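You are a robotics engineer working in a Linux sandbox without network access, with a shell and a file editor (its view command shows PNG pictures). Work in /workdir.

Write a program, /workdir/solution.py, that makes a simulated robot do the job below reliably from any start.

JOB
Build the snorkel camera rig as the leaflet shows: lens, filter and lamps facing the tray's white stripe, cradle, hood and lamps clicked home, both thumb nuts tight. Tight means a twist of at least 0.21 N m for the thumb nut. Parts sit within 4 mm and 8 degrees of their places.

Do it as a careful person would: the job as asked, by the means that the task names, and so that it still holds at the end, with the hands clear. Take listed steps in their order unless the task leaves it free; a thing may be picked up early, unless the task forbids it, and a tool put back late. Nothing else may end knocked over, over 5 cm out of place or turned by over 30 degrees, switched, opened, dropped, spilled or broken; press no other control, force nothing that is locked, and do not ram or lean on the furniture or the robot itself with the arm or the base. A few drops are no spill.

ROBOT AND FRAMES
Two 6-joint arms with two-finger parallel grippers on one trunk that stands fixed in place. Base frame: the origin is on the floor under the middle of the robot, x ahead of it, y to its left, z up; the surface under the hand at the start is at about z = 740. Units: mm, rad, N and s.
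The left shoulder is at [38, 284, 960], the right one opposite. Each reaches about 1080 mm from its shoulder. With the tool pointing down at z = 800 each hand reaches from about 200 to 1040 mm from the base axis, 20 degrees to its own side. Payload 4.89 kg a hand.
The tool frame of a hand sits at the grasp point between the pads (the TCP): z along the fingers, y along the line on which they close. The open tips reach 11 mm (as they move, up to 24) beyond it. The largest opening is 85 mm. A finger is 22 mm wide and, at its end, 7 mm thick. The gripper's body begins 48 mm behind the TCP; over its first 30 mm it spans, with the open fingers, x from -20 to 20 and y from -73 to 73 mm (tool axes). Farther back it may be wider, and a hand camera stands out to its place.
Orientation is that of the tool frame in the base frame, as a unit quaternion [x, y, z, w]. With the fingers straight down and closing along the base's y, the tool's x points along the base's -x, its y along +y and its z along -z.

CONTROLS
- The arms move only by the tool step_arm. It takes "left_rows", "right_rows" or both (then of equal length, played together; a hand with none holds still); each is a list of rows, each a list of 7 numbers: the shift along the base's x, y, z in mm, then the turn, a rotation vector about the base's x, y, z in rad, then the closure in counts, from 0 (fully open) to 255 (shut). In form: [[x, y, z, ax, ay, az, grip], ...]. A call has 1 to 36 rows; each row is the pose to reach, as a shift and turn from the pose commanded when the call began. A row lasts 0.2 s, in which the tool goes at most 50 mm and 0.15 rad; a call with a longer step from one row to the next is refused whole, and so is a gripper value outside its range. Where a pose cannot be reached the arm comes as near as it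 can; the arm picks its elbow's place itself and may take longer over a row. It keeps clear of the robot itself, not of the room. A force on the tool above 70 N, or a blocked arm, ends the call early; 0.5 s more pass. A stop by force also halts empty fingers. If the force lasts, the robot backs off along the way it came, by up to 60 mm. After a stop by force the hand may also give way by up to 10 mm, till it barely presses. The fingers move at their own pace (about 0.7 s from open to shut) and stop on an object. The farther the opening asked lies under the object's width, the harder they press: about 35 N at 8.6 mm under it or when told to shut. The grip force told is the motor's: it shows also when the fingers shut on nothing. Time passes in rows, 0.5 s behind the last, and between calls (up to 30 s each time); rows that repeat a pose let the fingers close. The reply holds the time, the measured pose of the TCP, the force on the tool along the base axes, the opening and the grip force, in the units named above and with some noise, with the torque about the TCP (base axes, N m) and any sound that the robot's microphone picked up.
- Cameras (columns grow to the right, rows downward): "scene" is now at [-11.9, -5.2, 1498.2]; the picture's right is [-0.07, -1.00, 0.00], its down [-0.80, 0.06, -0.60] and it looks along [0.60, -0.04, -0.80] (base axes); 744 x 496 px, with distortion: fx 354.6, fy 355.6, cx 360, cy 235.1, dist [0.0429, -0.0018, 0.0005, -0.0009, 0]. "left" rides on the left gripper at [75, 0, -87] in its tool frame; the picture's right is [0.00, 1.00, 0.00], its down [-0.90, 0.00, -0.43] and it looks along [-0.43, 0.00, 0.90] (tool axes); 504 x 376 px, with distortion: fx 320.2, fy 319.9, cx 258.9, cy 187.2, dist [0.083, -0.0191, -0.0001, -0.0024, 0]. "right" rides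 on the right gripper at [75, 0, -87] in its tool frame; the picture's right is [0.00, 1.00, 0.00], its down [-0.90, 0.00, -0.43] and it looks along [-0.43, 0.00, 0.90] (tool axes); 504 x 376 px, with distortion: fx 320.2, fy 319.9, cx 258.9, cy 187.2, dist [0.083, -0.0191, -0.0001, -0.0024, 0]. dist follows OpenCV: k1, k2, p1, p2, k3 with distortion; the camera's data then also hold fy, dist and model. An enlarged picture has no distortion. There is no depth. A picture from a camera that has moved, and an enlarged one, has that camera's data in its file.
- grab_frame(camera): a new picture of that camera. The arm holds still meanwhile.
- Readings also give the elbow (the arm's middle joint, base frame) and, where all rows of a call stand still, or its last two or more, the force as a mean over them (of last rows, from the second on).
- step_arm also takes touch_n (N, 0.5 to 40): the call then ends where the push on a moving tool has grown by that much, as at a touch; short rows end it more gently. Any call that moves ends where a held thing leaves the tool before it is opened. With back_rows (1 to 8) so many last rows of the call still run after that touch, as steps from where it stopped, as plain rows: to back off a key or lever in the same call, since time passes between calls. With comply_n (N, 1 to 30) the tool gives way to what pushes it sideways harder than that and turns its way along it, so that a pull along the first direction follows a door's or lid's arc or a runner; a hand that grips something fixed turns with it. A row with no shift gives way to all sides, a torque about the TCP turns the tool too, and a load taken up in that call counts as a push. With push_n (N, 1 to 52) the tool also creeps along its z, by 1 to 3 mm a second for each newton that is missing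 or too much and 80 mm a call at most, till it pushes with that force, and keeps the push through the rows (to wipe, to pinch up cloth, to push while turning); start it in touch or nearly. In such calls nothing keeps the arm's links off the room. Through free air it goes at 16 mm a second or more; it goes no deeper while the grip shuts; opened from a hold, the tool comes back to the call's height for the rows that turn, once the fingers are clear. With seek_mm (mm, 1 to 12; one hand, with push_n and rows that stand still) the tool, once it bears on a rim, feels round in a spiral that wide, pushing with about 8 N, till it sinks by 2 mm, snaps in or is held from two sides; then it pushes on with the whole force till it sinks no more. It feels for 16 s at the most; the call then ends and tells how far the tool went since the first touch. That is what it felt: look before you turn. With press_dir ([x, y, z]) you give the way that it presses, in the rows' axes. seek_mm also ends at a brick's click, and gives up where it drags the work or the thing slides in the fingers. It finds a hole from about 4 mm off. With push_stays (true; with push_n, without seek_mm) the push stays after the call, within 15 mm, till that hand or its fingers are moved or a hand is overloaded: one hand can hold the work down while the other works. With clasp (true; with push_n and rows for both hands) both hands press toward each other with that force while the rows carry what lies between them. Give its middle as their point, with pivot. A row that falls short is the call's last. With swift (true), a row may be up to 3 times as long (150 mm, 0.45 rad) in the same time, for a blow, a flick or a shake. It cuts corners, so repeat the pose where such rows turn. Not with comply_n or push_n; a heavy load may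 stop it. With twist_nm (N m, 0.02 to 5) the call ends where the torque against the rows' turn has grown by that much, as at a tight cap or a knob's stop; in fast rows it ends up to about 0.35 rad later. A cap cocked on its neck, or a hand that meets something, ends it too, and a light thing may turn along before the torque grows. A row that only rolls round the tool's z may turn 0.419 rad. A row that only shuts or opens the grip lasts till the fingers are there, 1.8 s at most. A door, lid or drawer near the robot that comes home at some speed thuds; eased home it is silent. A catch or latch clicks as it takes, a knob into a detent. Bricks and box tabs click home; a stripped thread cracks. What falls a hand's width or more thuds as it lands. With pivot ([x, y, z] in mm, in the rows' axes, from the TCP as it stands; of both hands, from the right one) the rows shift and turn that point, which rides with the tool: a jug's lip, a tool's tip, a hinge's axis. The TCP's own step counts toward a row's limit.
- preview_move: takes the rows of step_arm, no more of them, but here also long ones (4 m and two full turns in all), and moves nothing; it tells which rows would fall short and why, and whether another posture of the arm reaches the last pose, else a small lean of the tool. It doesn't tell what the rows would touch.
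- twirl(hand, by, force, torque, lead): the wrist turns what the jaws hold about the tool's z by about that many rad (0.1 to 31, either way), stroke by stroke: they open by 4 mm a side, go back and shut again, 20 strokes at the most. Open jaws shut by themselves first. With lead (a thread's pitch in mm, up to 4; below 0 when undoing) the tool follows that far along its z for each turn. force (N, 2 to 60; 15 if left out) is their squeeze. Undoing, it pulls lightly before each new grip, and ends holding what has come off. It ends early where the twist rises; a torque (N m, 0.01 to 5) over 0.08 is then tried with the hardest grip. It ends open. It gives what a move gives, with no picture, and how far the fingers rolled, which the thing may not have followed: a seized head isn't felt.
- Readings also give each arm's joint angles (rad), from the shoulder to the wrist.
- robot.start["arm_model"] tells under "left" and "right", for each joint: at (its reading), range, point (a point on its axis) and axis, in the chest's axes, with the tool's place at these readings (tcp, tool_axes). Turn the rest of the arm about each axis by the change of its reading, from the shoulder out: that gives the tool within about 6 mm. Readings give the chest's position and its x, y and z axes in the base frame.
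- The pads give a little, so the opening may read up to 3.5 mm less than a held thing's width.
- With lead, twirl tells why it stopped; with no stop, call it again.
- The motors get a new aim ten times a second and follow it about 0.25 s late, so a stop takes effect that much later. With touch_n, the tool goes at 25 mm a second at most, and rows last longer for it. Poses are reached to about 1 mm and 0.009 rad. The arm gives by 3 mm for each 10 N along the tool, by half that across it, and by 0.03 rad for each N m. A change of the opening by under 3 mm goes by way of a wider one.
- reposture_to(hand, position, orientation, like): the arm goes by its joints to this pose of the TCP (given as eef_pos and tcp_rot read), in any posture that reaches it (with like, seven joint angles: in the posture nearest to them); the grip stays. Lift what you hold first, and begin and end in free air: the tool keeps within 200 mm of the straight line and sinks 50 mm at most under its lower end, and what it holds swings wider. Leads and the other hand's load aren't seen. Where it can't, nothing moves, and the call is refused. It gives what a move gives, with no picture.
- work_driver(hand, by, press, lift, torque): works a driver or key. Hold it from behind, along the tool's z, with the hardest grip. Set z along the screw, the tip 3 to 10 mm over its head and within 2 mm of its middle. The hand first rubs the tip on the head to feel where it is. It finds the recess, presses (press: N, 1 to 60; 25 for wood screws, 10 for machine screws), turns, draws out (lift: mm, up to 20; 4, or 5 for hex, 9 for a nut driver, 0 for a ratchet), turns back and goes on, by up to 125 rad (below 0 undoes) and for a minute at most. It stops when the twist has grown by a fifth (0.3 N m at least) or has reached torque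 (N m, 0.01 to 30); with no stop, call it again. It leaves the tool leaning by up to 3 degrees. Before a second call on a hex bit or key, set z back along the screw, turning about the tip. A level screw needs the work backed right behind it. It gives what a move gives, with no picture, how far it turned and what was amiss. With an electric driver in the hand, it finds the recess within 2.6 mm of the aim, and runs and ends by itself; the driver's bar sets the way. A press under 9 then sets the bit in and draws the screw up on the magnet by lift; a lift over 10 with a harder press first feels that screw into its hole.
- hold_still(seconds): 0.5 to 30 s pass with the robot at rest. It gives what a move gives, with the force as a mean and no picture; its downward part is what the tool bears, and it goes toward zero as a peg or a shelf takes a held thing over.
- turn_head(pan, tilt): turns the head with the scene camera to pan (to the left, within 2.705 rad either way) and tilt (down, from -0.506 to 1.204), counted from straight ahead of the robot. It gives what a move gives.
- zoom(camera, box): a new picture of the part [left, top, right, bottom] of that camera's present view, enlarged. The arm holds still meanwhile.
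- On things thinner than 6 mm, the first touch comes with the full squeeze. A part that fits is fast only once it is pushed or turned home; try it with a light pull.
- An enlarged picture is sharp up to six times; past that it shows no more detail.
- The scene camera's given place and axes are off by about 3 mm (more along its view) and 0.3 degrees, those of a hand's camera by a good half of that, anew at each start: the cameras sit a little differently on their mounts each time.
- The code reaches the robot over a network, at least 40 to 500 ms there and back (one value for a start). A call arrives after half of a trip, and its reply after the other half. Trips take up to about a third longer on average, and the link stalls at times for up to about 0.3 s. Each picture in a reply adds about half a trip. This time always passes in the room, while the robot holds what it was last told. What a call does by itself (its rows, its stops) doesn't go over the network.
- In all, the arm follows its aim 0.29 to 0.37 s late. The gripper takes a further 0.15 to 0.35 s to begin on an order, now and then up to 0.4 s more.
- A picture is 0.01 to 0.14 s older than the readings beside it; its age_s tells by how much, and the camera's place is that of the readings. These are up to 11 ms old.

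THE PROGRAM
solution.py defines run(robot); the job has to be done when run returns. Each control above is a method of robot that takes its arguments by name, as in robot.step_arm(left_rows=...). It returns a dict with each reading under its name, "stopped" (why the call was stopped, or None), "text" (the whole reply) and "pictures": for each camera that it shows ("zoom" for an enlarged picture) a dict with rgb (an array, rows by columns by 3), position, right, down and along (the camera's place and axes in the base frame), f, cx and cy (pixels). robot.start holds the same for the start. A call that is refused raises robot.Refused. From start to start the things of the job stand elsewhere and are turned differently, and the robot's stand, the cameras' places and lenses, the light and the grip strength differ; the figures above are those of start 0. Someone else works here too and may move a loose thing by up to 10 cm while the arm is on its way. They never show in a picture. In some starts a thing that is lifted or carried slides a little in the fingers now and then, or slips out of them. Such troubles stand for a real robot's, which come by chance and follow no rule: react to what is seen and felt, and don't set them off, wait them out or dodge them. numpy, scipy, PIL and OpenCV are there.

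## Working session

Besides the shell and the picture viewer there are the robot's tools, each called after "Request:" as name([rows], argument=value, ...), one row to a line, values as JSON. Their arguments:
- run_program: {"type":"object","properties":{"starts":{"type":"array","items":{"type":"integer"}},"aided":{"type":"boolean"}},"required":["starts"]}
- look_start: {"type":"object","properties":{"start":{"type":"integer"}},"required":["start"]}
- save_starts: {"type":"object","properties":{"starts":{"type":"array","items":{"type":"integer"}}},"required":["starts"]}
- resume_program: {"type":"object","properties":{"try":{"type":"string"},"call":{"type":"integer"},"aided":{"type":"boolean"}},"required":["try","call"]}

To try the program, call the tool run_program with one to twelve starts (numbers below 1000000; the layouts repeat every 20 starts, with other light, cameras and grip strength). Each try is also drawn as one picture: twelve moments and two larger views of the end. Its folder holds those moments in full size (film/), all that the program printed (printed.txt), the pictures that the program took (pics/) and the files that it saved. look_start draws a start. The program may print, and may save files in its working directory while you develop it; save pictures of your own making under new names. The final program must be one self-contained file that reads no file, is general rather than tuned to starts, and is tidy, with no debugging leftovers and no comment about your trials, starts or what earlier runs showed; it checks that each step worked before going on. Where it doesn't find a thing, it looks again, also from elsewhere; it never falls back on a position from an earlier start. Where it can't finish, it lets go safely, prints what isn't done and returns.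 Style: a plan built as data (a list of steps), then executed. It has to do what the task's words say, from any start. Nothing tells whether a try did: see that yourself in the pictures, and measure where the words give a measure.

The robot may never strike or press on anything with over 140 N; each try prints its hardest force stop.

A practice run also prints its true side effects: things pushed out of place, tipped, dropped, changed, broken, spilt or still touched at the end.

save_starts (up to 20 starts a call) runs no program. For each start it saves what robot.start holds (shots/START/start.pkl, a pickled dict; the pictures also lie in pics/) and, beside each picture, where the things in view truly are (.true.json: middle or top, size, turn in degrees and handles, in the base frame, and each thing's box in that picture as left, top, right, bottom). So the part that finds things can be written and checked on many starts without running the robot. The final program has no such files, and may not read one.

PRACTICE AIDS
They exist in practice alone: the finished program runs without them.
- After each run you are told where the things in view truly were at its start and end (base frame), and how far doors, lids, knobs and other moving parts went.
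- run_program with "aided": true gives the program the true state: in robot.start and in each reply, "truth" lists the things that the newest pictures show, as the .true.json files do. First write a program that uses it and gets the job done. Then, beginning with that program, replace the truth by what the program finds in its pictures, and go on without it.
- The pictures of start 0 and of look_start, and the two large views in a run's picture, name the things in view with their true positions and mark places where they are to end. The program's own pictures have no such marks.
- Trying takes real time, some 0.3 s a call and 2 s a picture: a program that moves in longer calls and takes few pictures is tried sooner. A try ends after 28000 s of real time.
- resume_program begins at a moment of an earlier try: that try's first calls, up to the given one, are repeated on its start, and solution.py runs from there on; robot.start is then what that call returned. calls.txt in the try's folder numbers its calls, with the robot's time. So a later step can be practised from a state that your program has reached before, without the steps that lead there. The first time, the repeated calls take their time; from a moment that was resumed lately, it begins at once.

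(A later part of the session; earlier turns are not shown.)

```bash
cd /workdir; cat src/10_geometry.py src/20_parts.py src/21_gripper.py src/22_arm.py
```

```text
import itertools
from contextlib import suppress
from dataclasses import dataclass, replace
from functools import cached_property, lru_cache

import cv2
import numpy as np
from scipy.spatial import ConvexHull, cKDTree
from scipy.spatial.transform import Rotation


class Trouble(Exception):
    """Something did not go as it should."""


# ----------------------------------------------------------------------------
# Poses (4 x 4 matrices; mm and rad)
# ----------------------------------------------------------------------------

X, Y, Z = np.eye(3)


def pose(shift=(0, 0, 0), turn=(0, 0, 0)):
    T = np.eye(4)
    T[:3, :3] = cv2.Rodrigues(np.array(turn, float))[0]
    T[:3, 3] = shift
    return T


def frame(origin, x, y, z):
    T = np.eye(4)
    T[:3] = np.column_stack([x, y, z, origin])
    return T


def grid(*axes):
    return np.stack(np.meshgrid(*axes, indexing="ij"), -1).reshape(-1, len(axes))


def planar(moves):
    """Poses for rows of (x, y, turn about z)."""
    poses = np.tile(np.eye(4), (len(moves), 1, 1))
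    poses[:, :2, 3] = moves[:, :2]
    poses[:, 0, 0] = poses[:, 1, 1] = np.cos(moves[:, 2])
    poses[:, 1, 0] = np.sin(moves[:, 2])
    poses[:, 0, 1] = -poses[:, 1, 0]
    return poses


def inverse(T):
    return frame(-T[:3, :3].T @ T[:3, 3], *T[:3, :3])


def apply(T, points):
    return np.asarray(points, float) @ T[:3, :3].T + T[:3, 3]


def shifted(T, by):
    return pose(by) @ T


def turn_between(A, B):
    """Rotation vector, in base axes, that takes pose A to pose B."""
    return Rotation.from_matrix(B[:3, :3] @ A[:3, :3].T).as_rotvec()


def heading(T):
    return np.arctan2(T[1, 0], T[0, 0])


def wrap(angle):
    return (angle + np.pi) % (2 * np.pi) - np.pi


def lean(T):
    return np.arccos(np.clip(T[2, 2], -1, 1))


def norm(v, axis=-1):
    return np.linalg.norm(v, axis=axis)


def unit(v):
    return v / (norm(v)[..., None] + 1e-12)


# ----------------------------------------------------------------------------
# Shapes: unions of convex solids, less their hollows
# ----------------------------------------------------------------------------

class Solid:
    """A convex solid with a paint, and sample points along its edges."""

    def __init__(self, corners, paint, hollow=False, spacing=1.5):
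        hull = ConvexHull(corners)
        self.corners, self.paint, self.hollow = corners, paint, hollow
        self.facets, self.normals = hull.simplices, hull.equations[:, :3]
        self.planes = np.unique(hull.equations.round(5) + 0.0, axis=0)
        i, k = np.nonzero(hull.neighbors > np.arange(len(hull.simplices))[:, None])
        sides = np.stack([self.normals[i], self.normals[hull.neighbors[i, k]]], 1)
        ends = np.stack([hull.simplices[i, (k + 1) % 3], hull.simplices[i, (k + 2) % 3]], 1)
        bent = (sides[:, 0] * sides[:, 1]).sum(1) < 0.9999
        sides, ends = sides[bent], ends[bent]
        along = corners[ends[:, 1]] - corners[ends[:, 0]]
        count = np.maximum(1, (norm(along) / spacing).round()).astype(int)
        edge = np.repeat(np.arange(len(ends)), count)
        self.ends = ends[edge]
        self.share = np.concatenate([(np.arange(n) + 0.5) / n for n in count])[:, None]
        self.points = corners[self.ends[:, 0]] + self.share * along[edge]
        self.tangents, self.lengths = unit(along)[edge], (norm(along) / count)[edge]
        self.sides = -sides[edge] if hollow else sides[edge]
        self.crease = (self.sides[:, 0] * self.sides[:, 1]).sum(1) < 0.8

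    def moved(self, T):
        return Solid(apply(T, self.corners), self.paint, self.hollow)

    def span(self, starts, eye, grow):
        """Where the lines from the starts (0) to the eye (1) enter and leave the solid."""
        height = starts @ self.planes[:, :3].T + self.planes[:, 3] - grow
        rise = (eye - starts) @ self.planes[:, :3].T + 1e-9
        at = -height / rise
        return np.where(rise < 0, at, 0).max(1).clip(0), np.where(rise > 0, at, 1).min(1).clip(None, 1)

    def scatter(self, count):
        """Evenly spread points on the surface, with their normals and the area that each stands for."""
        a, b, c = self.corners[self.facets].transpose(1, 0, 2)
        areas = np.cumsum(norm(np.cross(b - a, c - a)) / 2)
        k = np.arange(count) + 0.5
        facet = np.searchsorted(areas, k / count * areas[-1])
        out, across = np.sqrt(k * 0.7548777 % 1)[:, None], (k * 0.5698403 % 1)[:, None]
        points = a[facet] + out * ((b - a)[facet] + across * (c - b)[facet])
        return points, self.normals[facet] * (-1 if self.hollow else 1), np.full(count, areas[-1] / count)

    def distance(self, points):
        return (points @ self.planes[:, :3].T + self.planes[:, 3]).max(-1)


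def block(paint, x, y, z, radius=0.0, bevel=(0, 0), soft=False, axis=2, **more):
    """A box over the ranges x, y, z, its edges along the axis rounded, its two ends bevelled or soft."""
    ranges = np.roll([x, y, z], 2 - axis, 0).astype(float)
    middle, half = ranges.mean(1), np.ptp(ranges, axis=1) / 2
    steps = 1 if radius == 0 else 4 if radius < 3.5 else 7 if radius < 12 else 10
    corners = []
    for sign, size in zip((-1, 1), bevel):
        for slope in np.linspace(0, np.pi / 2, 1 if size == 0 else 4 if soft else 2):
            inset, level = size * (1 - np.cos(slope)), sign * (half[2] - size * (1 - np.sin(slope)))
            r = max(radius - inset, 0)
            for quarter, towards in enumerate([(1, 1), (-1, 1), (-1, -1), (1, -1)]):
                for a in (quarter + np.linspace(0, 1, steps)) * np.pi / 2:
                    rim = (half[:2] - inset - r) * towards + r * np.array([np.cos(a), np.sin(a)])
                    corners.append([*rim, level])
    return Solid(np.roll(middle + corners, axis - 2, 1), paint, **more)


def disc(paint, radius, span, at=(0, 0), axis=2, **more):
    """A cylinder along the axis; `at` is its place in the two other coordinates."""
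    ranges = [(c - radius, c + radius) for c in at]
    ranges.insert(axis, span)
    return block(paint, *ranges, radius=radius, axis=axis, **more)


def both(half, middle=0.0):
    return middle - half, middle + half


DIRECTIONS = unit(np.array([d for d in itertools.product(range(-2, 3), repeat=3) if np.abs(d).max() == 2], float))


class Shape:
    def __init__(self, *solids):
        self.solids = solids
        self.filled = [s for s in solids if not s.hollow]
        self.hollows = [s for s in solids if s.hollow]
        self.corners = np.vstack([s.corners for s in self.filled])
        self.low, self.high = self.corners.min(0), self.corners.max(0)
        self.middle = (self.low + self.high) / 2
        self.radius = norm(self.corners - self.middle).max()
        for name in ("points", "tangents", "lengths", "sides", "crease"):
            setattr(self, name, np.concatenate([getattr(s, name) for s in solids]))

    def hides(self, points, eye, slack=0.15):
        """Which points the shape hides from the eye (all in the shape's frame)."""
        hidden = np.zeros(len(points), bool)
        gaps = [s.span(points, eye, slack) for s in self.hollows]
        for solid in self.filled:
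            enter, leave = solid.span(points, eye, -slack)
            through = enter < leave
            for gap_enter, gap_leave in gaps:
                through &= ~((gap_enter <= enter) & (leave <= gap_leave))
            hidden |= through
        return hidden

    def outline(self, eye):
        """Indices of the edge samples that show from the eye, as creases or as contours."""
        facing = np.einsum("nkd,nd->nk", self.sides, eye - self.points) > 0
        drawn = np.flatnonzero(np.where(self.crease, facing.any(1), facing[:, 0] != facing[:, 1]))
        return drawn[~self.hides(self.points[drawn], eye)]

    @cached_property
    def skin(self):
        """Points on the surface in mixed order, their paints, and the area that each shows towards DIRECTIONS."""
        counts = np.array([np.clip(12 * np.sqrt(s.scatter(1)[2][0]), 200, 1500) for s in self.solids])
        counts = (counts * min(1, 6000 / counts.sum())).astype(int)
        points, normals, areas = map(np.concatenate, zip(*[s.scatter(n) for s, n in zip(self.solids, counts)]))
        paints = np.repeat([s.paint for s in self.solids], counts)
        real = self.holds(points - 0.05 * normals) & ~self.holds(points + 0.05 * normals)
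        order = np.random.default_rng(0).permutation(np.flatnonzero(real))
        points, paints = points[order], paints[order]
        shown = np.maximum(DIRECTIONS @ normals[order].T, 0) * areas[order]
        for direction, area in zip(DIRECTIONS, shown):
            area[area > 0] *= ~self.hides(points[area > 0], self.middle + 2000 * direction)
        return points, paints, shown.astype(np.float32)

    @cached_property
    def cloud(self):
        """Points some 4 mm apart on the surface."""
        points = np.vstack([self.points, self.skin[0]])
        return points[np.unique((points / 4).round(), axis=0, return_index=True)[1]]

    def holds(self, points):
        return (self.distance(points) < 0) & np.all([s.distance(points) > 0 for s in self.hollows], 0)

    def distance(self, points):
        return np.min([s.distance(points) for s in self.filled], 0)


# ----------------------------------------------------------------------------
# The things. Each has its origin under its middle, z up and its front at -y.
# ----------------------------------------------------------------------------

POST_X, POST_TOP, DECK = 118.0, 164.0, 14.0
RAIL_X = -6.45


def ring(paint, radius, height, bevel, bore):
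    return Shape(disc(paint, radius, (0, height), bevel=(bevel, bevel)), disc(paint, bore, (0, height), hollow=True))


SHAPES = {
    "leaflet": Shape(
        Solid(np.array([(x, y + back, z) for x in both(210) for y, z in ((-98, 6), (50.5, 263)) for back in (0, 4)]), "paper"),
        Solid(np.array([(x, y, z) for x in both(150) for y, z in ((-92, 0), (100, 0), (40, 220))]), "dark")),
    "tray": Shape(
        block("blue", both(144.2), both(40.95), (2, DECK + 0.2), 14.9),
        block("white", both(125), (-40.8, -33.1), (DECK - 1, DECK + 0.3)),
        block("dark", both(21.6), both(10.55), (DECK, 18.8)),
        *[disc("steel", 3.93, (DECK, POST_TOP), (x, 0), bevel=(0, 1)) for x in both(POST_X)]),
    "cradle": Shape(
        block("dark", both(45.8), both(24.1), (0, 10), 1),
        block("white", both(30), (-24.5, -23), (2, 8.5)),
        block("dark", both(40.8), both(19.8), (10, 24), 4.2),
        block("dark", (-37.15, 24.15), both(16.65), (10.2, 24), hollow=True),
        block("dark", (27.2, 37.4), both(16.65), (10.2, 24), hollow=True)),
    "camera": Shape(
        block("dark", both(29.4), both(15.3), (0, 13.9), 1.5, (1.5, 1.5), soft=True),
        block("white", both(29.2), (-10.4, 15.4), (2, 41.8), 3.1, (0, 3.1), soft=True),
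        block("dark", both(25), (15, 15.6), (3, 37)),
        disc("dark", 11.9, (-14.5, -10.4), (0, 28), axis=1),
        disc("red", 5, (41, 42.8), (-16.05, 2.55))),
    "insert": Shape(block("mint", both(4), both(15.6), (0, 40.2), 2, (2, 2), soft=True)),
    "hood": Shape(
        block("glass", both(44.5), both(23.6), (0, 47), 3.4),
        block("glass", both(44.7), both(23.8), (47, 48.7)),
        block("dark", both(23.2, RAIL_X), (-31, -23.8), (2, 42)),
        block("dark", both(20.65, RAIL_X), (-29, -23.7), (5, 42), hollow=True),
        block("dark", both(16.2, RAIL_X), (-31, -23.6), (5, 42), hollow=True),
        block("dark", (8.25, 35.7), both(6.8), (48.7, 61.8), 1, (0, 1), soft=True)),
    "filter": Shape(block("red", both(19.5), both(1.5), (0, 58))),
    "stand": Shape(block("wood", both(35.9), both(39.9), (0, 17.9), 4)),
    "weight": ring("brass", 21, 12, 1, 4.7),
    "grip": ring("dark", 14.5, 72, 2.1, 4.6),
    "bar": Shape(
        block("blue", both(138), both(14), (0, 10)),
        *[disc("blue", 5.1, (0, 10), (x, 0), hollow=True) for x in both(POST_X)]),
    "float": ring("orange", 26, 28, 3.8, 4.75),
    "nut": ring("steel", 15, 14, 1, 4.5),
    "lamp": Shape(
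        disc("dark", 10.5, (0, 13.5)),
        block("yellow", both(17.8), both(21), (13.5, 43), 5.5, (5.5, 5.5), soft=True),
        disc("dark", 13, (-24.8, -21), (0, 28.3), axis=1),
        disc("white", 10.8, (-25, -24), (0, 28.3), axis=1),
        disc("dark", 4.9, (42, 43.9), (0, 10))),
}
SLOTS = {"filter": pose((0, -23, 6)), "insert": pose((0, 15.8, 6))}    # in the stand
# The turns about z that leave a part as it was.
ALL_ROUND = np.radians(np.arange(0, 360, 15))
SAME = {"weight": ALL_ROUND, "grip": ALL_ROUND, "float": ALL_ROUND, "nut": ALL_ROUND, "bar": (0, np.pi)}
# ----------------------------------------------------------------------------
# The robot: a hand in its tool frame, and an arm
# ----------------------------------------------------------------------------

LENS_MOUNT = frame((75, 0, -87.5), Y, unit(np.array([-0.9028, 0, -0.43])), unit(np.array([-0.43, 0, 0.9028])))
LENS_BOX = Solid(apply(LENS_MOUNT, grid(both(19), both(18), (-32, -0.5))), "hand")
BODY = [LENS_BOX, block("hand", (-56, -28), both(19), (-130, -79)), disc("hand", 41, (-205, -100))]


def fingertip(opening):
    """How far the tips reach beyond the TCP at this opening."""
    return np.sqrt(57.15 ** 2 - (opening / 2 - 5.2) ** 2) - 32.6


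def pad(opening, side):
    """The end of one finger, exactly: rubber on a plate, its tip's corners rounded."""
    tip = fingertip(opening)
    rim = [(s * (6.1 + 4.9 * np.cos(a)), tip - 4.9 + 4.9 * np.sin(a)) for s in (-1, 1) for a in np.linspace(0, np.pi / 2, 5)]
    rim += [(x, tip - 37.6) for x in both(11)]
    return Shape(*[Solid(np.array([(x, side * (opening / 2 + y), z) for x, z in rim for y in layer]), "hand")
                   for layer in ((0, 1.55), (1.55, 6.67))])


@lru_cache(None)
def jaws(opening):
    inner, tip = opening / 2, fingertip(opening)
    link = [(inner + 2, tip - 38), (inner + 30, tip - 45), (72, 0.37 * (85 - opening) - 98), (8, -95)]
    solids = [block("hand", both(20), both(40), (-100, -48))]
    for s in (-1, 1):
        solids += [block("hand", both(11), sorted((s * inner, s * (inner + 7.5))), (tip - 38, tip)),
                   block("hand", both(9), sorted((s * (inner + 7), s * (inner + 15))), (tip - 42, tip - 6)),
                   Solid(np.array([(x, s * y, z) for x in both(19.5) for y, z in link]), "hand")]
    return Shape(*solids)


@lru_cache(None)
def hand_shape(opening):
    return Shape(*jaws(opening).solids, *BODY)
SIDES = {"left": 1, "right": -1}
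UPPER_ARM, FOREARM, WRIST_ROLL = 425.0, 392.0, 3.05


def tool_pose(place, yaw, tilt=0.0):
    """Fingers down, the camera behind them; a tilt under zero takes the camera low and the tips ahead."""
    return pose(place, yaw * Z) @ np.diag([-1.0, 1, -1, 1]) @ pose(turn=tilt * Y)


class Posture:
    """How an arm stands for a pose of its tool."""

    def __init__(self, side, T):
        sign, along = SIDES[side], T[:3, 2]
        base, wrist = np.array([60, 420 * sign, 960]), T[:3, 3] - 242 * along
        out = wrist - base
        self.swing = np.arctan2(out[1], out[0]) + sign * np.arcsin(min(134 / norm(out[:2]), 1))
        ahead, across, _ = pose(turn=self.swing * Z)[:3, :3].T
        link = unit(np.cross(along, across))
        knuckle = wrist - 100 * link
        forward, up = (knuckle - base) @ ahead, knuckle[2] - base[2]
        span = np.hypot(forward, up)
        stoop = np.arctan2(forward, up) - np.arccos(min((UPPER_ARM ** 2 + span ** 2 - FOREARM ** 2) / (2 * UPPER_ARM * span), 1))
        upper, inward = UPPER_ARM * (np.sin(stoop) * ahead + np.cos(stoop) * Z), -sign * across
        elbow, outer = base + 7 * inward + upper, knuckle - 127 * inward
        self.roll = np.arctan2(-T[:3, 0] @ np.cross(link, along), -T[:3, 0] @ link)
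        self.spare = min(UPPER_ARM + FOREARM - span - 4, forward - 190, knuckle[0] - 190, sign * knuckle[1] + 330,
                         150 * (WRIST_ROLL - 0.06 - abs(self.roll)))
        self.shoulder = [(base - 170 * Z, base + 30 * Z, 80), (base, base + 138 * inward, 80),
                         (base + 138 * inward, base + 138 * inward + upper, 75)]
        self.limbs = [(elbow, outer, 55), (outer - 20 * inward, knuckle, 50), (knuckle - 25 * link, wrist, 50),
                      (wrist - 25 * along, wrist + 50 * along, 48)]
```

```bash
cd /workdir; cat src/30_fit.py src/31_paint.py
```

```text
# ----------------------------------------------------------------------------
# Fitting shapes to the edges in pictures
# ----------------------------------------------------------------------------

def sample(image, uv):
    uv = uv.astype(np.float32)
    flat = uv.reshape(-1, 2)
    rows = np.resize(flat, (-(-len(flat) // 1024), 1024, 2))
    values = cv2.remap(image, rows, None, cv2.INTER_LINEAR)
    return values.reshape(rows.size // 2, -1)[:len(flat)].reshape(*uv.shape[:-1], -1)


class View:
    """An enlarged picture (these have no distortion) with its camera's pose."""

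    def __init__(self, picture, mount=np.eye(4)):
        axes = np.column_stack([picture["right"], picture["down"], picture["along"]])
        self.told = frame(picture["position"], *Rotation.from_matrix(axes).as_matrix().T)
        self.camera = self.told @ mount
        self.rgb = np.asarray(picture["rgb"], np.float32)
        self.f, self.centre = picture["f"], np.array([picture["cx"], picture["cy"]]) - 0.5
        self.size = np.array(self.rgb.shape[1::-1])
        self.fixtures, self.blockers = [], []   # the robot and the things that may hide a shape, as (shape, pose)
        self._slopes = {}

    def pixels(self, local):
        return self.f * local[..., :2] / np.maximum(local[..., 2:], 1) + self.centre

    def project(self, points):
        return self.pixels(apply(inverse(self.camera), points))

    def reach(self, point):
        return norm(point - self.camera[:3, 3])

    def inside(self, uv, margin=0):
        return ((uv >= margin) & (uv <= self.size - 1 - margin)).all(-1)

    def at_height(self, uv, z):
        flat = (np.asarray(uv, float) - self.centre) / self.f
        rays = np.concatenate([flat, np.ones_like(flat[..., :1])], -1) @ self.camera[:3, :3].T
        return self.camera[:3, 3] + rays * (z - self.camera[2, 3]) / np.minimum(rays[..., 2:], -1e-3)

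    def silhouette(self, shape, T):
        mask = np.zeros(self.size[::-1], np.uint8)
        for solid in shape.filled:
            cv2.fillConvexPoly(mask, cv2.convexHull(self.project(apply(T, solid.corners)).clip(-2e4, 2e4).round().astype(np.int32)), 1)
        return cv2.dilate(mask, np.ones((3, 3))) > 0

    def shadow(self, capsules):
        mask = np.zeros(self.size[::-1], np.uint8)
        for a, b, radius in capsules:
            points = apply(inverse(self.camera), np.vstack([a + radius * DIRECTIONS, b + radius * DIRECTIONS]))
            if (points[:, 2] > 20).any():
                cv2.fillConvexPoly(mask, cv2.convexHull(self.pixels(points[points[:, 2] > 20]).round().astype(np.int32)), 1)
        return mask > 0

    def blocked(self, points):
        """Which of these points (base frame) lie behind a known thing."""
        hidden = np.zeros(len(points), bool)
        eye = self.camera[:3, 3]
        rays = unit(points - eye)
        for shape, T in self.fixtures + self.blockers:
            near = norm(np.cross(rays, apply(T, shape.middle) - eye)) < shape.radius
            if near.any():
                hidden[near] |= shape.hides(apply(inverse(T), points[near]), apply(inverse(T), eye), 0.0)
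        return hidden

    def edge_strength(self, uv, normals, blur):
        """How sharply the colour changes across (and not along) a line at these pixels: as such, and for its brightness."""
        if blur not in self._slopes:
            smooth = cv2.GaussianBlur(self.rgb, (0, 0), blur)
            self._slopes[blur] = [smooth] + [cv2.Sobel(smooth, -1, *order) * blur / 8 for order in ((1, 0), (0, 1))]
        colour, du, dv = (sample(image, uv) for image in self._slopes[blur])
        nu, nv = normals[..., :1], normals[..., 1:]
        across, along = du * nu + dv * nv, du * nv - dv * nu
        return norm(across), np.maximum(norm(across / (colour + 25)) - norm(along / (colour + 25)), 0)

    def edges(self, shape, T, margin=4):
        """The shape's edge samples that this picture should show."""
        index = shape.outline(apply(inverse(T), self.camera[:3, 3]))
        points = apply(T, shape.points[index])
        return index[self.inside(self.project(points), margin) & ~self.blocked(points)]

    def edge_lines(self, shape, seen_as, index):
        """Pixels, their normals and their lengths in mm, of edge samples of a shape posed in the camera's frame."""
        local = apply(seen_as, shape.points[index])
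        uv = self.pixels(local)
        along = self.pixels(local + 0.1 * shape.tangents[index] @ seen_as[:3, :3].T) - uv
        scale = local[:, 2] / self.f
        return uv, unit(along[:, ::-1] * (1, -1)), shape.lengths[index] * norm(along) * scale / 0.1, scale


class Match:
    """The picture's edges near those of a shape: for each sample, the peaks across its line."""

    def __init__(self, view, shape, seen_as, reach):
        self.view, self.shape = view, shape
        self.index = view.edges(shape, view.camera @ seen_as)
        self.uv, self.normals, self.weight, self.scale = view.edge_lines(shape, seen_as, self.index)
        self.peaks = self.strength = np.zeros((0, 1))
        if len(self.index):
            span = int(np.clip(reach / np.median(self.scale), 2, 40)) + 1
            steps = np.arange(-span, span + 1.0)
            slope, contrast = view.edge_strength(self.uv[:, None] + steps[:, None] * self.normals[:, None], self.normals[:, None], 1.0)
            before, at, after, contrast = slope[:, :-2], slope[:, 1:-1], slope[:, 2:], contrast[:, 1:-1]
            is_peak = (at > before) & (at >= after)
            between = (before - after) / np.minimum(2 * (before - 2 * at + after), -1e-6)
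            self.peaks = (steps[1:-1] + between * is_peak) * self.scale[:, None]
            self.strength = is_peak * contrast ** 2 / (contrast ** 2 + 0.04 ** 2)

    def offsets(self, seen_as):
        uv = self.view.pixels(apply(seen_as, self.shape.points[self.index]))
        return ((uv - self.uv) * self.normals).sum(1) * self.scale

    def pull(self, offsets, spread):
        """For each sample: how far off its edge lies (mm), and how sure that is (0 to 1)."""
        gaps = self.peaks - offsets[:, None]
        odds = self.strength * np.exp(-0.5 * (gaps / np.maximum(spread, 0.6 * self.scale[:, None])) ** 2)
        total = odds.sum(1)
        return (odds * gaps).sum(1) / (total + 1e-9), total / (total + 0.15)


def fit(sightings, sigma, spreads=(1.6, 0.9, 0.5, 0.3), start=None):
    """Finds the parameters x (prior: zero, with these sigmas) that best lay shapes on the pictures' edges.

    sightings(x) lists (view, shape, pose in the camera's frame). Returns x and the share of the edges found.
    """
    sigma = np.asarray(sigma, float)
    x = np.zeros(len(sigma)) if start is None else np.array(start, float)
    found = 0.0
    for spread in spreads:
        matches = [Match(*seen, 2.5 * spread + 0.5) for seen in sightings(x)]
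        weight = np.concatenate([m.weight for m in matches])
        if weight.sum() < 10:
            return x, 0.0

        def offsets(x):
            return [m.offsets(seen[2]) for m, seen in zip(matches, sightings(x))]

        here = np.concatenate(offsets(x))
        slopes = np.array([(np.concatenate(offsets(x + 1e-4 * d)) - here) / 1e-4 for d in np.eye(len(x))]).T
        for _ in range(5):
            gap, sure = np.concatenate([m.pull(o, spread) for m, o in zip(matches, offsets(x))], 1)
            weighted = slopes.T * weight * sure / (0.5 + spread) ** 2
            x = x + np.linalg.solve(weighted @ slopes + np.diag(sigma ** -2), weighted @ gap - x / sigma ** 2)
        found = weight @ sure / weight.sum()
    return x, found


def settle(view, shape, T, sigma, spreads, about=None):
    """Lays a shape on its edges; sigma is how far it may shift and turn, in its own frame or the given one."""
    about = T if about is None else about
    free = np.flatnonzero(sigma)

    def moved(x):
        return about @ pose(*(x @ np.eye(6)[free]).reshape(2, 3)) @ inverse(about) @ T

    x, found = fit(lambda x: [(view, shape, inverse(view.camera) @ moved(x))], np.array(sigma)[free], spreads)
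    return moved(x), found


def trace(view, shape, T, reach, turn):
    """The pose within a reach and a turn of T, on the same level, whose outline lies on the clearest edges."""
    index = view.edges(shape, T, -np.inf)
    index = index[::len(index) // 100 + 1]
    normals = view.edge_lines(shape, inverse(view.camera) @ T, index)[1]
    shifts = np.arange(-reach, reach + 1, 5.0)
    scores, poses = [], []
    for angle in np.arange(-turn, turn, 5 / shape.radius):
        tried = T @ planar(grid(shifts, shifts, [angle]))
        uv = view.project(shape.points[index] @ tried[0, :3, :3].T + tried[:, None, :3, 3])
        strength = view.edge_strength(uv, normals, 2.0)[1] ** 2
        score = np.where(view.inside(uv, 4), strength / (strength + 0.02 ** 2), 0.5).mean(1)
        scores.append(score.max())
        poses.append(tried[score.argmax()])
    return poses[np.argmax(scores)]


def stitch(pictures):
    """One picture out of several enlarged ones of a camera that stood still."""
    f = pictures[0]["f"]
    spans = np.array([(np.array([(0, 0), p["rgb"].shape[1::-1]]) - (p["cx"], p["cy"])) * f / p["f"] for p in pictures])
    low, high = spans[:, 0].min(0), spans[:, 1].max(0)
    size = tuple((high - low).astype(int))
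    total, weight = 0.0, 1e-9
    for picture, span in zip(pictures, spans):
        scale = f / picture["f"]
        warp = np.column_stack([np.eye(2) * scale, span[0] - low + (scale - 1) / 2])
        inset = np.minimum.outer(*[np.minimum(np.arange(n), np.arange(n)[::-1]) for n in picture["rgb"].shape[:2]])
        share = cv2.warpAffine(inset.clip(0.01, 30).astype(np.float32) ** 2, warp, size)[..., None]
        total = total + share * cv2.warpAffine(picture["rgb"], warp, size, borderMode=cv2.BORDER_REPLICATE)
        weight = weight + share
    return dict(pictures[0], rgb=total / weight, cx=-low[0], cy=-low[1])
# ----------------------------------------------------------------------------
# Finding shapes by their colours
# ----------------------------------------------------------------------------

# How each paint looks, against the table's colour: means and spreads of (brightness, redness, blueness).
PAINTS = {
    "table": [((0, 0, 0), (0.1, 0.018, 0.022)), ((-0.25, 0.01, -0.01), (0.3, 0.03, 0.04))],
    "blue": [((-0.75, -0.65, 0.6), (0.35, 0.15, 0.13)), ((0, -0.45, 0.35), (0.4, 0.2, 0.2))],
    "brass": [((-0.7, 0.19, -0.72), (0.35, 0.06, 0.2)), ((0.1, 0.1, -0.5), (0.3, 0.07, 0.25))],
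    "yellow": [((-0.35, 0.09, -1.05), (0.2, 0.05, 0.2)), ((-0.7, 0.13, -0.8), (0.4, 0.07, 0.3))],
    "orange": [((-0.6, 0.72, -0.85), (0.25, 0.12, 0.2)), ((-1.1, 0.72, -0.55), (0.4, 0.18, 0.25))],
    "red": [((-1.2, 1.2, -0.1), (0.4, 0.45, 0.15)), ((-0.7, 0.65, 0), (0.4, 0.2, 0.13))],
    "dark": [((-1.8, -0.02, 0.06), (0.4, 0.08, 0.1)), ((-0.95, -0.1, 0.17), (0.3, 0.05, 0.08))],
    "glass": [((-0.38, -0.13, 0.08), (0.17, 0.04, 0.04)), ((-0.5, -0.18, 0.1), (0.3, 0.07, 0.06))],
    "mint": [((-0.05, -0.25, -0.1), (0.2, 0.07, 0.06)), ((-0.5, -0.22, -0.18), (0.35, 0.1, 0.1))],
    "steel": [((-0.1, -0.03, 0.09), (0.3, 0.035, 0.035)), ((-0.55, 0.02, 0.02), (0.25, 0.035, 0.05))],
    "white": [((0.25, -0.08, 0.13), (0.17, 0.035, 0.045)), ((-0.4, -0.03, 0.06), (0.3, 0.04, 0.05))],
    "wood": [((-0.3, 0.16, -0.19), (0.2, 0.035, 0.05)), ((-0.9, 0.2, -0.27), (0.35, 0.05, 0.07))],
}


def largest_patch(mask):
    count, labels, stats, _ = cv2.connectedComponentsWithStats(mask)
    if count < 2:
        raise Trouble("the picture shows nothing that is known")
    return np.argwhere(labels == 1 + stats[1:, cv2.CC_STAT_AREA].argmax())[:, ::-1].astype(np.int32)


class Colours:
    """For each pixel of a view, the evidence for each paint."""

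    def __init__(self, view, table_colour):
        self.view = view
        shade = np.log(cv2.GaussianBlur(view.rgb, (0, 0), 0.8) + 12) - table_colour.astype(np.float32)
        look = np.dstack([shade.mean(2), shade[..., 0] - shade[..., 1], shade[..., 2] - shade[..., 1]])
        odds = {paint: sum((1 + (((look - np.float32(mean)) / np.float32(spread)) ** 2).sum(2) / 8) ** -5.5
                           / np.float32(np.prod(spread)) for mean, spread in looks) for paint, looks in PAINTS.items()}
        other = odds["table"] + 0.05 * sum(odds.values()) + 0.3
        self.bare = odds["table"] > 0.5 * sum(odds.values()) + 30
        self.evidence = {paint: np.log((odds[paint] + 0.1) / other).clip(-2, 2) for paint in PAINTS}
        lines = cv2.morphologyEx(look[..., 0], cv2.MORPH_BLACKHAT, np.ones((9, 9))) > 0.12
        self.printed = cv2.erode(cv2.morphologyEx(lines.astype(np.uint8), cv2.MORPH_CLOSE, np.ones((41, 41))), np.ones((31, 31)))
        self.evidence["paper"] = 4.0 * cv2.dilate(self.printed, np.ones((41, 41))) - 2
        self.open = np.ones(self.bare.shape, np.uint8)

    def rim_of_table(self):
        """The pixels at the corners of the table's outline."""
        return cv2.convexHull(largest_patch(cv2.erode(self.bare * self.open, np.ones((5, 5)))))[:, 0]

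    def foot_of_print(self, level):
        """Where the largest printed area, under its middle, meets the table."""
        u, v = largest_patch(self.printed * self.open).T
        lowest = [v[u == column].max() for column in np.unique(u)]
        return self.view.at_height((np.median(u[v > np.median(v)]), np.median(lowest) + 15), level)

    def cover(self, shape, T):
        """Leaves out the pixels that a known thing explains."""
        self.open[self.view.silhouette(shape, T)] = 0

    def score(self, shape, poses, count=None):
        """For each pose, the evidence summed over the shape's visible skin, and how large that skin looks."""
        points, paints, shown = shape.skin
        seen_as = (inverse(self.view.camera) @ poses).astype(np.float32)
        towards = -np.einsum("nij,ni->nj", seen_as[:, :3, :3], seen_as[:, :3, 3]) - shape.middle
        areas = shown[(towards @ DIRECTIONS.T).argmax(1), :count] * len(points) / len(points[:count])
        local = points[:count].astype(np.float32) @ seen_as[:, :3, :3].transpose(0, 2, 1) + seen_as[:, None, :3, 3]
        uv = self.view.pixels(local).round()
        u, v = uv.clip(0, self.view.size - 1).astype(int).transpose(2, 0, 1)
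        areas = areas * self.view.inside(uv) * self.open[v, u] * (1000 / local[..., 2]) ** 2
        total = 0
        for paint in set(paints[:count]):
            k = np.flatnonzero(paints[:count] == paint)
            total = total + (areas[:, k] * self.evidence[paint][v[:, k], u[:, k]]).sum(1)
        return total, areas.sum(1)

    def guesses(self, shape, T, reach, turn, plane=None):
        """Likely poses within a reach and a turn of T, which is moved in its own xy-plane or in the given one."""
        plane = T if plane is None else plane
        step = np.array([1, 1, 0]) * np.clip(reach / 4, 2, 14) + (0, 0, min(turn / 3, 16 / shape.radius, 0.3) + 1e-9)
        shifts = np.arange(-round(reach / step[0]), round(reach / step[0]) + 1)
        turns = np.arange(-round(turn / step[2]), round(turn / step[2]) + 1)
        moves = grid(shifts, shifts, turns) * step
        near = grid((0, -1, 1), (0, -1, 1), (0, -1, 1) if turn else (0,)) * step

        def rate(moves, count):
            return self.score(shape, plane @ planar(moves) @ inverse(plane) @ T, count)[0]

        scores, found = rate(moves, 200), []
        while len(found) < (6 if turn > 1 else 2) and scores.max() > 0:
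            move = moves[scores.argmax()]
            scores[(norm(moves[:, :2] - move[:2]) < 2.5 * step[0]) & (abs(wrap(moves[:, 2] - move[2])) < 0.8)] = 0
            for scale, count in ((0.5, 600), (0.25, 1200), (0.1, None)):
                for _ in range(8):
                    best = rate(move + scale * near, count).argmax()
                    move = move + scale * near[best]
                    if best == 0:
                        break
            found.append(plane @ planar(move[None])[0] @ inverse(plane) @ T)
        return found

    def spots(self, shape, height, count):
        """Places on a level plane where the shape's paints gather."""
        _, paints, shown = shape.skin
        share = {paint: shown[:, paints == paint].sum() / shown.sum() for paint in set(paints)}
        heat = sum(s * self.evidence[paint].clip(0) for paint, s in share.items()) * self.open
        distance = self.view.reach(self.view.at_height(self.view.size / 2, height))
        size = 0.4 * shape.radius * self.view.f / distance
        shrink = max(1, int(size / 3))
        heat = cv2.GaussianBlur(cv2.blur(heat, (shrink, shrink))[::shrink, ::shrink], (0, 0), size / shrink)
        v, u = np.nonzero((heat == cv2.dilate(heat, np.ones((7, 7)))) & (heat > 0.3 * heat.max() + 1e-3))
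        return self.view.at_height(np.column_stack([u, v])[np.argsort(-heat[v, u])[:count]] * shrink, height)

    def judge(self, shape, guesses, sigma=(4, 4, 0, 0, 0, 0.1), about=None):
        """Settles the better guesses on the picture's edges; gives those that will do as (merit, pose)."""
        if not guesses:
            return []
        scores = self.score(shape, np.array(guesses))[0]
        spreads = np.array([3, 2, 1.2, 0.7]) * max(self.view.reach(guesses[0][:3, 3]) / self.view.f, 0.6)
        good = []
        for k in np.argsort(-scores)[:4]:
            if scores[k] >= scores.max() - 0.3 * abs(scores.max()):
                T, share = settle(self.view, shape, guesses[k], sigma, spreads, about)
                (score,), (area,) = self.score(shape, T[None])
                if share > 0.42 and score / (area + 1e-9) + 3 * share > 2:
                    good.append(((score + area) * share, T))
        return good


def best(judged):
    return max(judged, key=lambda entry: entry[0])[1] if judged else None
```

```bash
cd /workdir; cat src/40_world.py src/41_grasps.py src/50_hand.py
```

```text
# ----------------------------------------------------------------------------
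# What is known of the table, and the room that it leaves to the arms
# ----------------------------------------------------------------------------

CLEAR = 15.0    # least gap to any thing on the way
CRUISE = 85.0   # least height over the table on the way


@dataclass(eq=False)
class Thing:
    kind: str
    local: np.ndarray = None    # its pose in its carrier's frame; None while it is not found
    carrier: object = None      # the stand, the tray or a hand; None for the table
    doubt: float = 6.0          # how much extra room it is given
    studied: bool = False       # whether a close look has told which way it faces

    @property
    def shape(self):
        return SHAPES[self.kind]

    @property
    def place(self):
        if self.carrier is None:
            return self.local
        return None if self.carrier.place is None else self.carrier.place @ self.local

    def put(self, place, carrier=None):
        self.carrier, self.local = carrier, place if carrier is None else inverse(carrier.place) @ place


class World:
    def __init__(self):
        self.level = 740.0
        self.outline = ConvexHull(grid((450, 800), (-450, 450))).equations
        self.leaflet, self.tray, self.stand = Thing("leaflet", doubt=12), Thing("tray"), Thing("stand", doubt=0)
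        loose = ["hood", "cradle", "camera"] + [kind for kind in ("lamp", "float", "grip", "weight", "nut") for _ in range(2)]
        self.things = [self.leaflet, self.tray, Thing("bar"), self.stand, *map(Thing, loose),
                       *[Thing(kind, slot, self.stand, 0) for kind, slot in SLOTS.items()]]

    def known(self, *but):
        return [thing for thing in self.things if thing.place is not None and thing not in but]

    def carried_by(self, carrier):
        return [thing for thing in self.things if thing.carrier is carrier]

    def loose(self, kind):
        return [thing for thing in self.things if thing.kind == kind and thing.carrier is not self.tray]

    def whole(self, thing):
        """The shape of a thing with all that it carries."""
        extra = [solid.moved(part.local) for part in self.carried_by(thing) for solid in part.shape.solids]
        return Shape(*thing.shape.solids, *extra) if extra else thing.shape

    def inland(self, points):
        """How far inside the table's edge these points lie."""
        return -(points[:, :2] @ self.outline[:, :2].T + self.outline[:, 2]).max(1)

    def free_spots(self, part, count):
        """Places where a part can be set down, those in easy reach of both hands first."""
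        spots = grid(np.arange(380, 800, 30.0), np.arange(-390, 391, 30.0), [self.level])
        taken = np.vstack([apply(thing.place, thing.shape.cloud)[:, :2] for thing in self.known(part)])
        free = np.minimum(cKDTree(taken).query(spots[:, :2])[0], self.inland(spots)) - part.shape.radius
        cost = np.where(free > 25, norm(spots[:, :2] - (540, 0)) - 3 * free.clip(0, 80), np.inf)
        chosen = []
        while len(chosen) < count and cost.min() < np.inf:
            chosen.append(spots[cost.argmin()])
            cost[norm(spots - chosen[-1]) < 70] = np.inf
        return chosen


def glide(side, A, B, step=45.0, turn=0.14):
    """Poses from A (left out) to B along a straight line, turning the way that the wrist allows."""
    first, last = Posture(side, A), Posture(side, B)
    roughly = last.roll + last.swing - first.roll - first.swing
    spin = roughly + wrap(np.arctan2(*B[1::-1, 1]) - np.arctan2(*A[1::-1, 1]) - roughly)
    rest = turn_between(A, pose(turn=-spin * Z) @ B)
    count = int(max(norm(B[:3, 3] - A[:3, 3]) / step, np.hypot(abs(spin) + abs(rest[2]), norm(rest[:2])) / turn)) + 1
    poses = []
    for share in np.arange(1, count + 1) / count:
        T = pose(turn=share * spin * Z) @ pose(turn=share * rest) @ A
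        T[:3, 3] = A[:3, 3] + share * (B[:3, 3] - A[:3, 3])
        poses.append(T)
    return poses


class Space:
    """Tells where one hand can be, with the thing that it holds, if any, as (shape, pose in the tool frame)."""

    def __init__(self, side, world, *but):
        self.side, self.level = side, world.level
        things = world.known(*but)
        self.points = np.vstack([np.zeros((0, 3))] + [apply(thing.place, thing.shape.cloud) for thing in things])
        self.doubt = np.repeat([thing.doubt for thing in things], [len(thing.shape.cloud) for thing in things])

    def gap(self, shape, T):
        local = apply(inverse(T), self.points)
        near = ((local > shape.low - 45) & (local < shape.high + 45)).all(1)
        return (shape.distance(local[near]) - self.doubt[near]).min(initial=30)

    def room(self, T, opening, load=None):
        """The least gap between the hand and the things, up to 30 mm; under zero if the arm can't be there."""
        posture = Posture(self.side, T)
        if posture.spare < 0:
            return posture.spare
        gaps = [self.gap(hand_shape(round(opening)), T), apply(T, LENS_BOX.corners)[:, 2].min() - self.level - 5]
        if load:
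            gaps.append(self.gap(load[0], T @ load[1]))
        for a, b, radius in posture.limbs:
            near = self.points[:, 2] > min(a[2], b[2]) - radius - 45
            out = self.points[near] - a
            out -= (out @ (b - a) / norm(b - a) ** 2).clip(0, 1)[:, None] * (b - a)
            gaps.append((norm(out) - self.doubt[near] - radius).min(initial=min(a[2], b[2]) - radius - self.level - 10))
        return min(gaps)

    def height(self, T, opening, load=None):
        corners = [apply(T, hand_shape(round(opening)).corners)] + ([apply(T @ load[1], load[0].corners)] if load else [])
        return np.vstack(corners)[:, 2].min() - self.level

    def hover(self, T, rise, opening, load=None):
        """The lowest pose, at least that far over T, from which the hand may travel; None if there is none."""
        rise = max(rise, CRUISE - self.height(T, opening, load))
        for above in (shifted(T, (rise + more) * Z) for more in range(0, 121, 20)):
            room = self.room(above, opening, load)
            if room >= CLEAR or room < 0:
                return above if room > 0 else None
        return None

    def effort(self, T, rise, openings, load):
        """How awkward it is to come straight down to T and to work there; infinite if it can't be done."""
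        opening, room = max(openings), min(self.room(T, opening) for opening in openings)
        above = self.hover(T, rise, opening, load) if room > 0.3 else None
        if above is None:
            return np.inf
        room = min(room, *[self.room(T + share * (above - T), opening) for share in (0.15, 0.35, 0.65)])
        spare = min(Posture(self.side, T).spare, Posture(self.side, above).spare)
        return 8 / (min(room, 25) + 3) + 25 / (spare + 10) + 0.1 * abs(Posture(self.side, T).roll) if room > 0.3 else np.inf

    def route(self, start, goal, opening, load=None):
        """The corners of a free way from start to goal."""
        ends = (start, goal)
        gap = max(min(CLEAR, *[self.room(T, opening, load) for T in ends]) - 3, 0)
        height = min(CRUISE, *[self.height(T, opening, load) for T in ends]) - 3

        def free(A, B):
            return all(self.room(T, opening, load) >= gap and self.height(T, opening, load) >= height
                       for T in glide(self.side, A, B, 25, 0.12))

        def raised(T, top, inward):
            towards = unit(np.array([60 - T[0, 3], 420 * SIDES[self.side] - T[1, 3], 0]))
            return shifted(T, max(top - T[2, 3], 0) * Z + inward * towards)

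        if free(start, goal):
            return [goal]
        for inward, top in itertools.product((0, 50, 130, -80), self.level + np.array([200, 250, 300, 370])):
            A, B = (raised(T, top, inward) for T in ends)
            middle = (A[:3, 3] + B[:3, 3]) / 2
            detours = [[]] + [[frame(middle, *T[:3, :3].T) for T in ends]]
            for corners in ([A, *detour, B, goal] for detour in detours):
                if all(map(free, [start] + corners, corners)):
                    return [T for before, T in zip([start] + corners, corners) if not np.allclose(before, T)]
        raise Trouble(f"the {self.side} hand has no free way")

    def vantage(self, target, distance, yaw, tilt, opening, load=None):
        """A pose from which the hand's camera faces the target, about as asked; None if there is none."""
        changes = grid(np.radians(np.arange(-180, 180, 20)), (0, -0.25, -0.5), (0, 40, 90, 160))
        for turn, dip, farther in changes[np.argsort(abs(changes) @ (1, 1.5, 0.005), kind="stable")]:
            T = tool_pose(target, yaw + turn, max(tilt + dip, -0.7))
            T = shifted(T, target - apply(T @ LENS_MOUNT, (distance + farther) * Z))
            if (Posture(self.side, T).spare > 15 and self.height(T, opening, load) >= CRUISE
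                    and self.room(T, opening, load) >= 25):
                return T
        return None
# ----------------------------------------------------------------------------
# Grasps
# ----------------------------------------------------------------------------

@dataclass(frozen=True, eq=False)
class Grasp:
    tool: np.ndarray    # the tool's pose in the part's frame
    width: float
    play: float         # gap between each open finger and the part
    cost: float
    seats: bool         # whether the part can be seated from this grasp

    @property
    def opening(self):
        return self.width + 2 * self.play

    @property
    def parting(self):
        """The opening at which the part is let go."""
        return self.width + 2 * min(self.play, 4)


def pinch(width, floor, yaws, tilts, at=(0, 0), play=8, cost=0.0, seats=True):
    """Grasps with the pads' lowest corner at the height `floor`; yaws and tilts in degrees, the best tilt first."""
    grasps = []
    for yaw, tilt in itertools.product(np.radians(yaws), np.radians(tilts)):
        side = 1 if tilt <= 0 else -1
        T = tool_pose((0, 0, 0), yaw, tilt)
        corner = (*at, floor) - pose(turn=yaw * Z)[:3, 0] * side * 11 * np.cos(tilt) * (1 - abs(tilt) / (np.pi / 4))
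        T = shifted(T, corner - apply(T, (11 * side, 0, fingertip(width))))
        grasps.append(Grasp(T, width, play, cost + 2.5 * abs(tilt - np.radians(tilts[0])), seats))
    return grasps


ACROSS_X, ACROSS_Y, TILTS = (90, -90), (0, 180), (0, 15, -15, 30, -30)
GRASPS = {
    "cradle": pinch(39.6, 11.5, ACROSS_Y, TILTS),
    "camera": pinch(58.4, 20, ACROSS_X, TILTS) + pinch(30.1, 20, ACROSS_Y, TILTS, (0, 0.55), cost=1, seats=False),
    "insert": pinch(31.2, 24, ACROSS_Y, TILTS, (3, 0), play=3),
    "hood": pinch(47.4, 28, ACROSS_Y, (0, 10, -10), (RAIL_X, 0))
    + pinch(54.8, 20, ACROSS_Y, (-30, -20), (RAIL_X, -3.6), cost=1, seats=False),
    "filter": pinch(3, 46.5, ACROSS_Y, TILTS, play=4),
    "weight": pinch(42, 1.5, (0,), (-39,)) + pinch(42, 1.5, (0,), (0, -20), seats=False),
    "grip": pinch(29, 46, (0,), (-39,)) + pinch(29, 46, (0,), (0, -20), seats=False),
    "bar": pinch(28, 1.5, (180,), (0, 12, -12), (42, 0)) + pinch(28, 1.5, (0,), (0, -20, -35), cost=1, seats=False),
    "float": pinch(52, 8, (0,), (0, -20, -39)),
    "nut": pinch(30, 1.5, (0,), (0,)) + pinch(30, 1.5, (0,), (-20, -39), cost=1, seats=False),
    "lamp": pinch(35.6, 24, ACROSS_X, TILTS) + pinch(46, 20, ACROSS_Y, TILTS, (0, -2), cost=1, seats=False),
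}


def handiest(space, kind, place, held, rise, openings):
    """Of the part's poses that are as good as `place`, the one that a hand holding it so works at best, with the effort."""
    places = [place @ pose(turn=turn * Z) for turn in SAME.get(kind, (0,))]
    efforts = [space.effort(T @ inverse(held), rise, openings, (SHAPES[kind], held)) for T in places]
    return min(efforts), places[np.argmin(efforts)]
# ----------------------------------------------------------------------------
# The hands
# ----------------------------------------------------------------------------

class Link:
    """The robot, with its newest readings."""

    def __init__(self, robot):
        self.robot, self.readings, self.heard = robot, dict(robot.start), ""

    def call(self, control, **arguments):
        try:
            reply = getattr(self.robot, control)(**arguments)
        except self.robot.Refused as refusal:
            raise Trouble(f"{control} was refused: {refusal}") from refusal
        self.readings.update(reply)
        self.heard += " " + str(reply.get("heard", ""))
        return reply

    def zoom(self, camera, low, high):
        """An enlarged picture of what the camera sees between these slopes (right and down over along)."""
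        lens = self.robot.start["pictures"][camera]
        box = (np.array([low, high]) * lens["f"] + (lens["cx"], lens["cy"])).clip(0, lens["rgb"].shape[1::-1])
        return self.call("zoom", camera=camera, box=[round(edge) for edge in box.flat])["pictures"]["zoom"]


class Hand:
    def __init__(self, link, world, side):
        self.link, self.world, self.side = link, world, side
        self.opening = 85.0         # as last asked
        self.grasp = None
        self.mount = np.eye(4)      # the camera's true pose in the frame of its told one
        self.offset = np.zeros(3)   # from this arm's idea of the base frame to the one that both share
        self.biases = []            # of the TCP's readings, against the camera's told places
        self.slack = np.zeros(3)    # from the TCP to its commanded place: the joints move in small jumps
        self.stops = 0              # how many readings that is the mean of

    @property
    def reading(self):
        readings = self.link.readings
        return pose(readings[self.side + "_eef_pos"], Rotation.from_quat(readings[self.side + "_tcp_rot"]).as_rotvec())

    @property
    def place(self):
        return shifted(self.reading, self.offset + (np.mean(self.biases[-8:], 0) if self.biases else 0))

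    @property
    def width(self):
        return self.link.readings[self.side + "_gripper_width"]

    @property
    def held(self):
        return next(iter(self.world.carried_by(self)), None)

    @property
    def bulk(self):
        """The opening and the load, as a Space takes them."""
        return (self.width, (self.held.shape, self.held.local)) if self.held else (max(self.width, self.opening), None)

    @property
    def space(self):
        return Space(self.side, self.world, self.held)

    def follow(self, poses, **options):
        """Takes the tool through these poses; tells whether something stopped it."""
        closure = int(np.clip(round(255 * (1 - self.opening / 85)), 0, 255))
        while poses:
            here = shifted(self.place, self.slack)
            count = 36 if all(norm(turn_between(here, T)) < 2.8 for T in poses[:36]) else 18
            now, poses = poses[:count], poses[count:]
            rows = [[*map(float, T[:3, 3] - here[:3, 3]), *map(float, turn_between(here, T)), closure] for T in now]
            stopped = self.link.call("step_arm", **{self.side + "_rows": rows}, **options)["stopped"]
            miss = (now[-1] - self.place)[:3, 3] * (1, 1, 0)
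            steady = norm(rows[-1][:3]) < 60 and norm(miss) < 2.5 and "seek_mm" not in options
            self.stops = min(self.stops + 1, 4) if steady else 0
            self.slack = miss * (1 - 1 / max(self.stops, 1))
            self.check_hold()
            if stopped:
                return True
        return False

    def check_hold(self):
        part = self.held
        if part and self.width < max(self.grasp.width - 8, 0.4 * self.grasp.width):
            part.put(None)
            raise Trouble(f"the {part.kind} is no longer in the {self.side} hand")

    def move(self, goal, step=45.0, rest=0, **options):
        return self.follow(glide(self.side, self.place, goal, step) + [goal] * rest, **options)

    def go(self, goal, step=45.0):
        """A straight move through free air."""
        for _ in range(2):
            if self.move(goal, step, rest=1):
                break
            if norm(self.place[:3, 3] - goal[:3, 3]) < 6 and norm(turn_between(self.place, goal)) < 0.05:
                return
        raise Trouble(f"the {self.side} hand did not get to its goal")

    def travel(self, goal):
        for corner in self.space.route(self.place, goal, *self.bulk):
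            self.go(corner)

    def centre(self, goal, tolerance):
        """Repeats a small move until the TCP stands that near to the goal's vertical."""
        for _ in range(8):
            self.stops, self.slack = 0, np.zeros(3)
            self.follow([goal])
            if norm((self.place - goal)[:2, 3]) < tolerance:
                return

    def stay(self, rows=1, **options):
        return self.follow([shifted(self.place, self.slack)] * rows, **options)

    def grip(self, opening):
        self.opening = opening
        self.stay()

    def press(self, force, **options):
        """Pushes straight down; with seek_mm it feels round for the way in."""
        self.stay(3 if options else 10, push_n=force, press_dir=[0, 0, -1], **options)

    def tug(self):
        """Pulls up lightly; tells whether the held part is fast."""
        return self.move(shifted(self.place, 6 * Z), 0.8, touch_n=4)

    def rise(self, by=0.0):
        """Straight up, to where the hand may travel."""
        above = self.space.hover(self.place, by, *self.bulk)
        self.go(shifted(self.place, by * Z) if above is None else above, 25)

    def park(self):
        goal = tool_pose((400, 600 * SIDES[self.side], 1080), 0)
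        if not np.allclose(self.place, goal, atol=np.array([0.1, 0.1, 0.1, 20])):
            self.travel(goal)

    def look(self, points=None):
        """A view from the hand's camera: all of it, or the part round these points."""
        low, high = np.array([-1.0, -1.0]), np.array([1.0, 1.0])
        if points is not None:
            local = apply(inverse(self.place @ LENS_MOUNT), points)
            slopes = (local[:, :2] / local[:, 2:].clip(1)).clip((-0.75, -0.57), (0.75, 0.57))
            half = max(*(np.ptp(slopes, axis=0) / 2 + 0.08) / (4, 3), 0.07) * np.array([4, 3])
            low, high = (slopes.min(0) + slopes.max(0)) / 2 + [-half, half]
        view = View(self.link.zoom(self.side, low, high), self.mount)
        self.biases.append((view.told @ inverse(LENS_MOUNT) - self.reading)[:3, 3])
        view.camera = shifted(view.camera, self.offset)
        view.fixtures = [(jaws(round(self.width)), self.place)]
        return view
```

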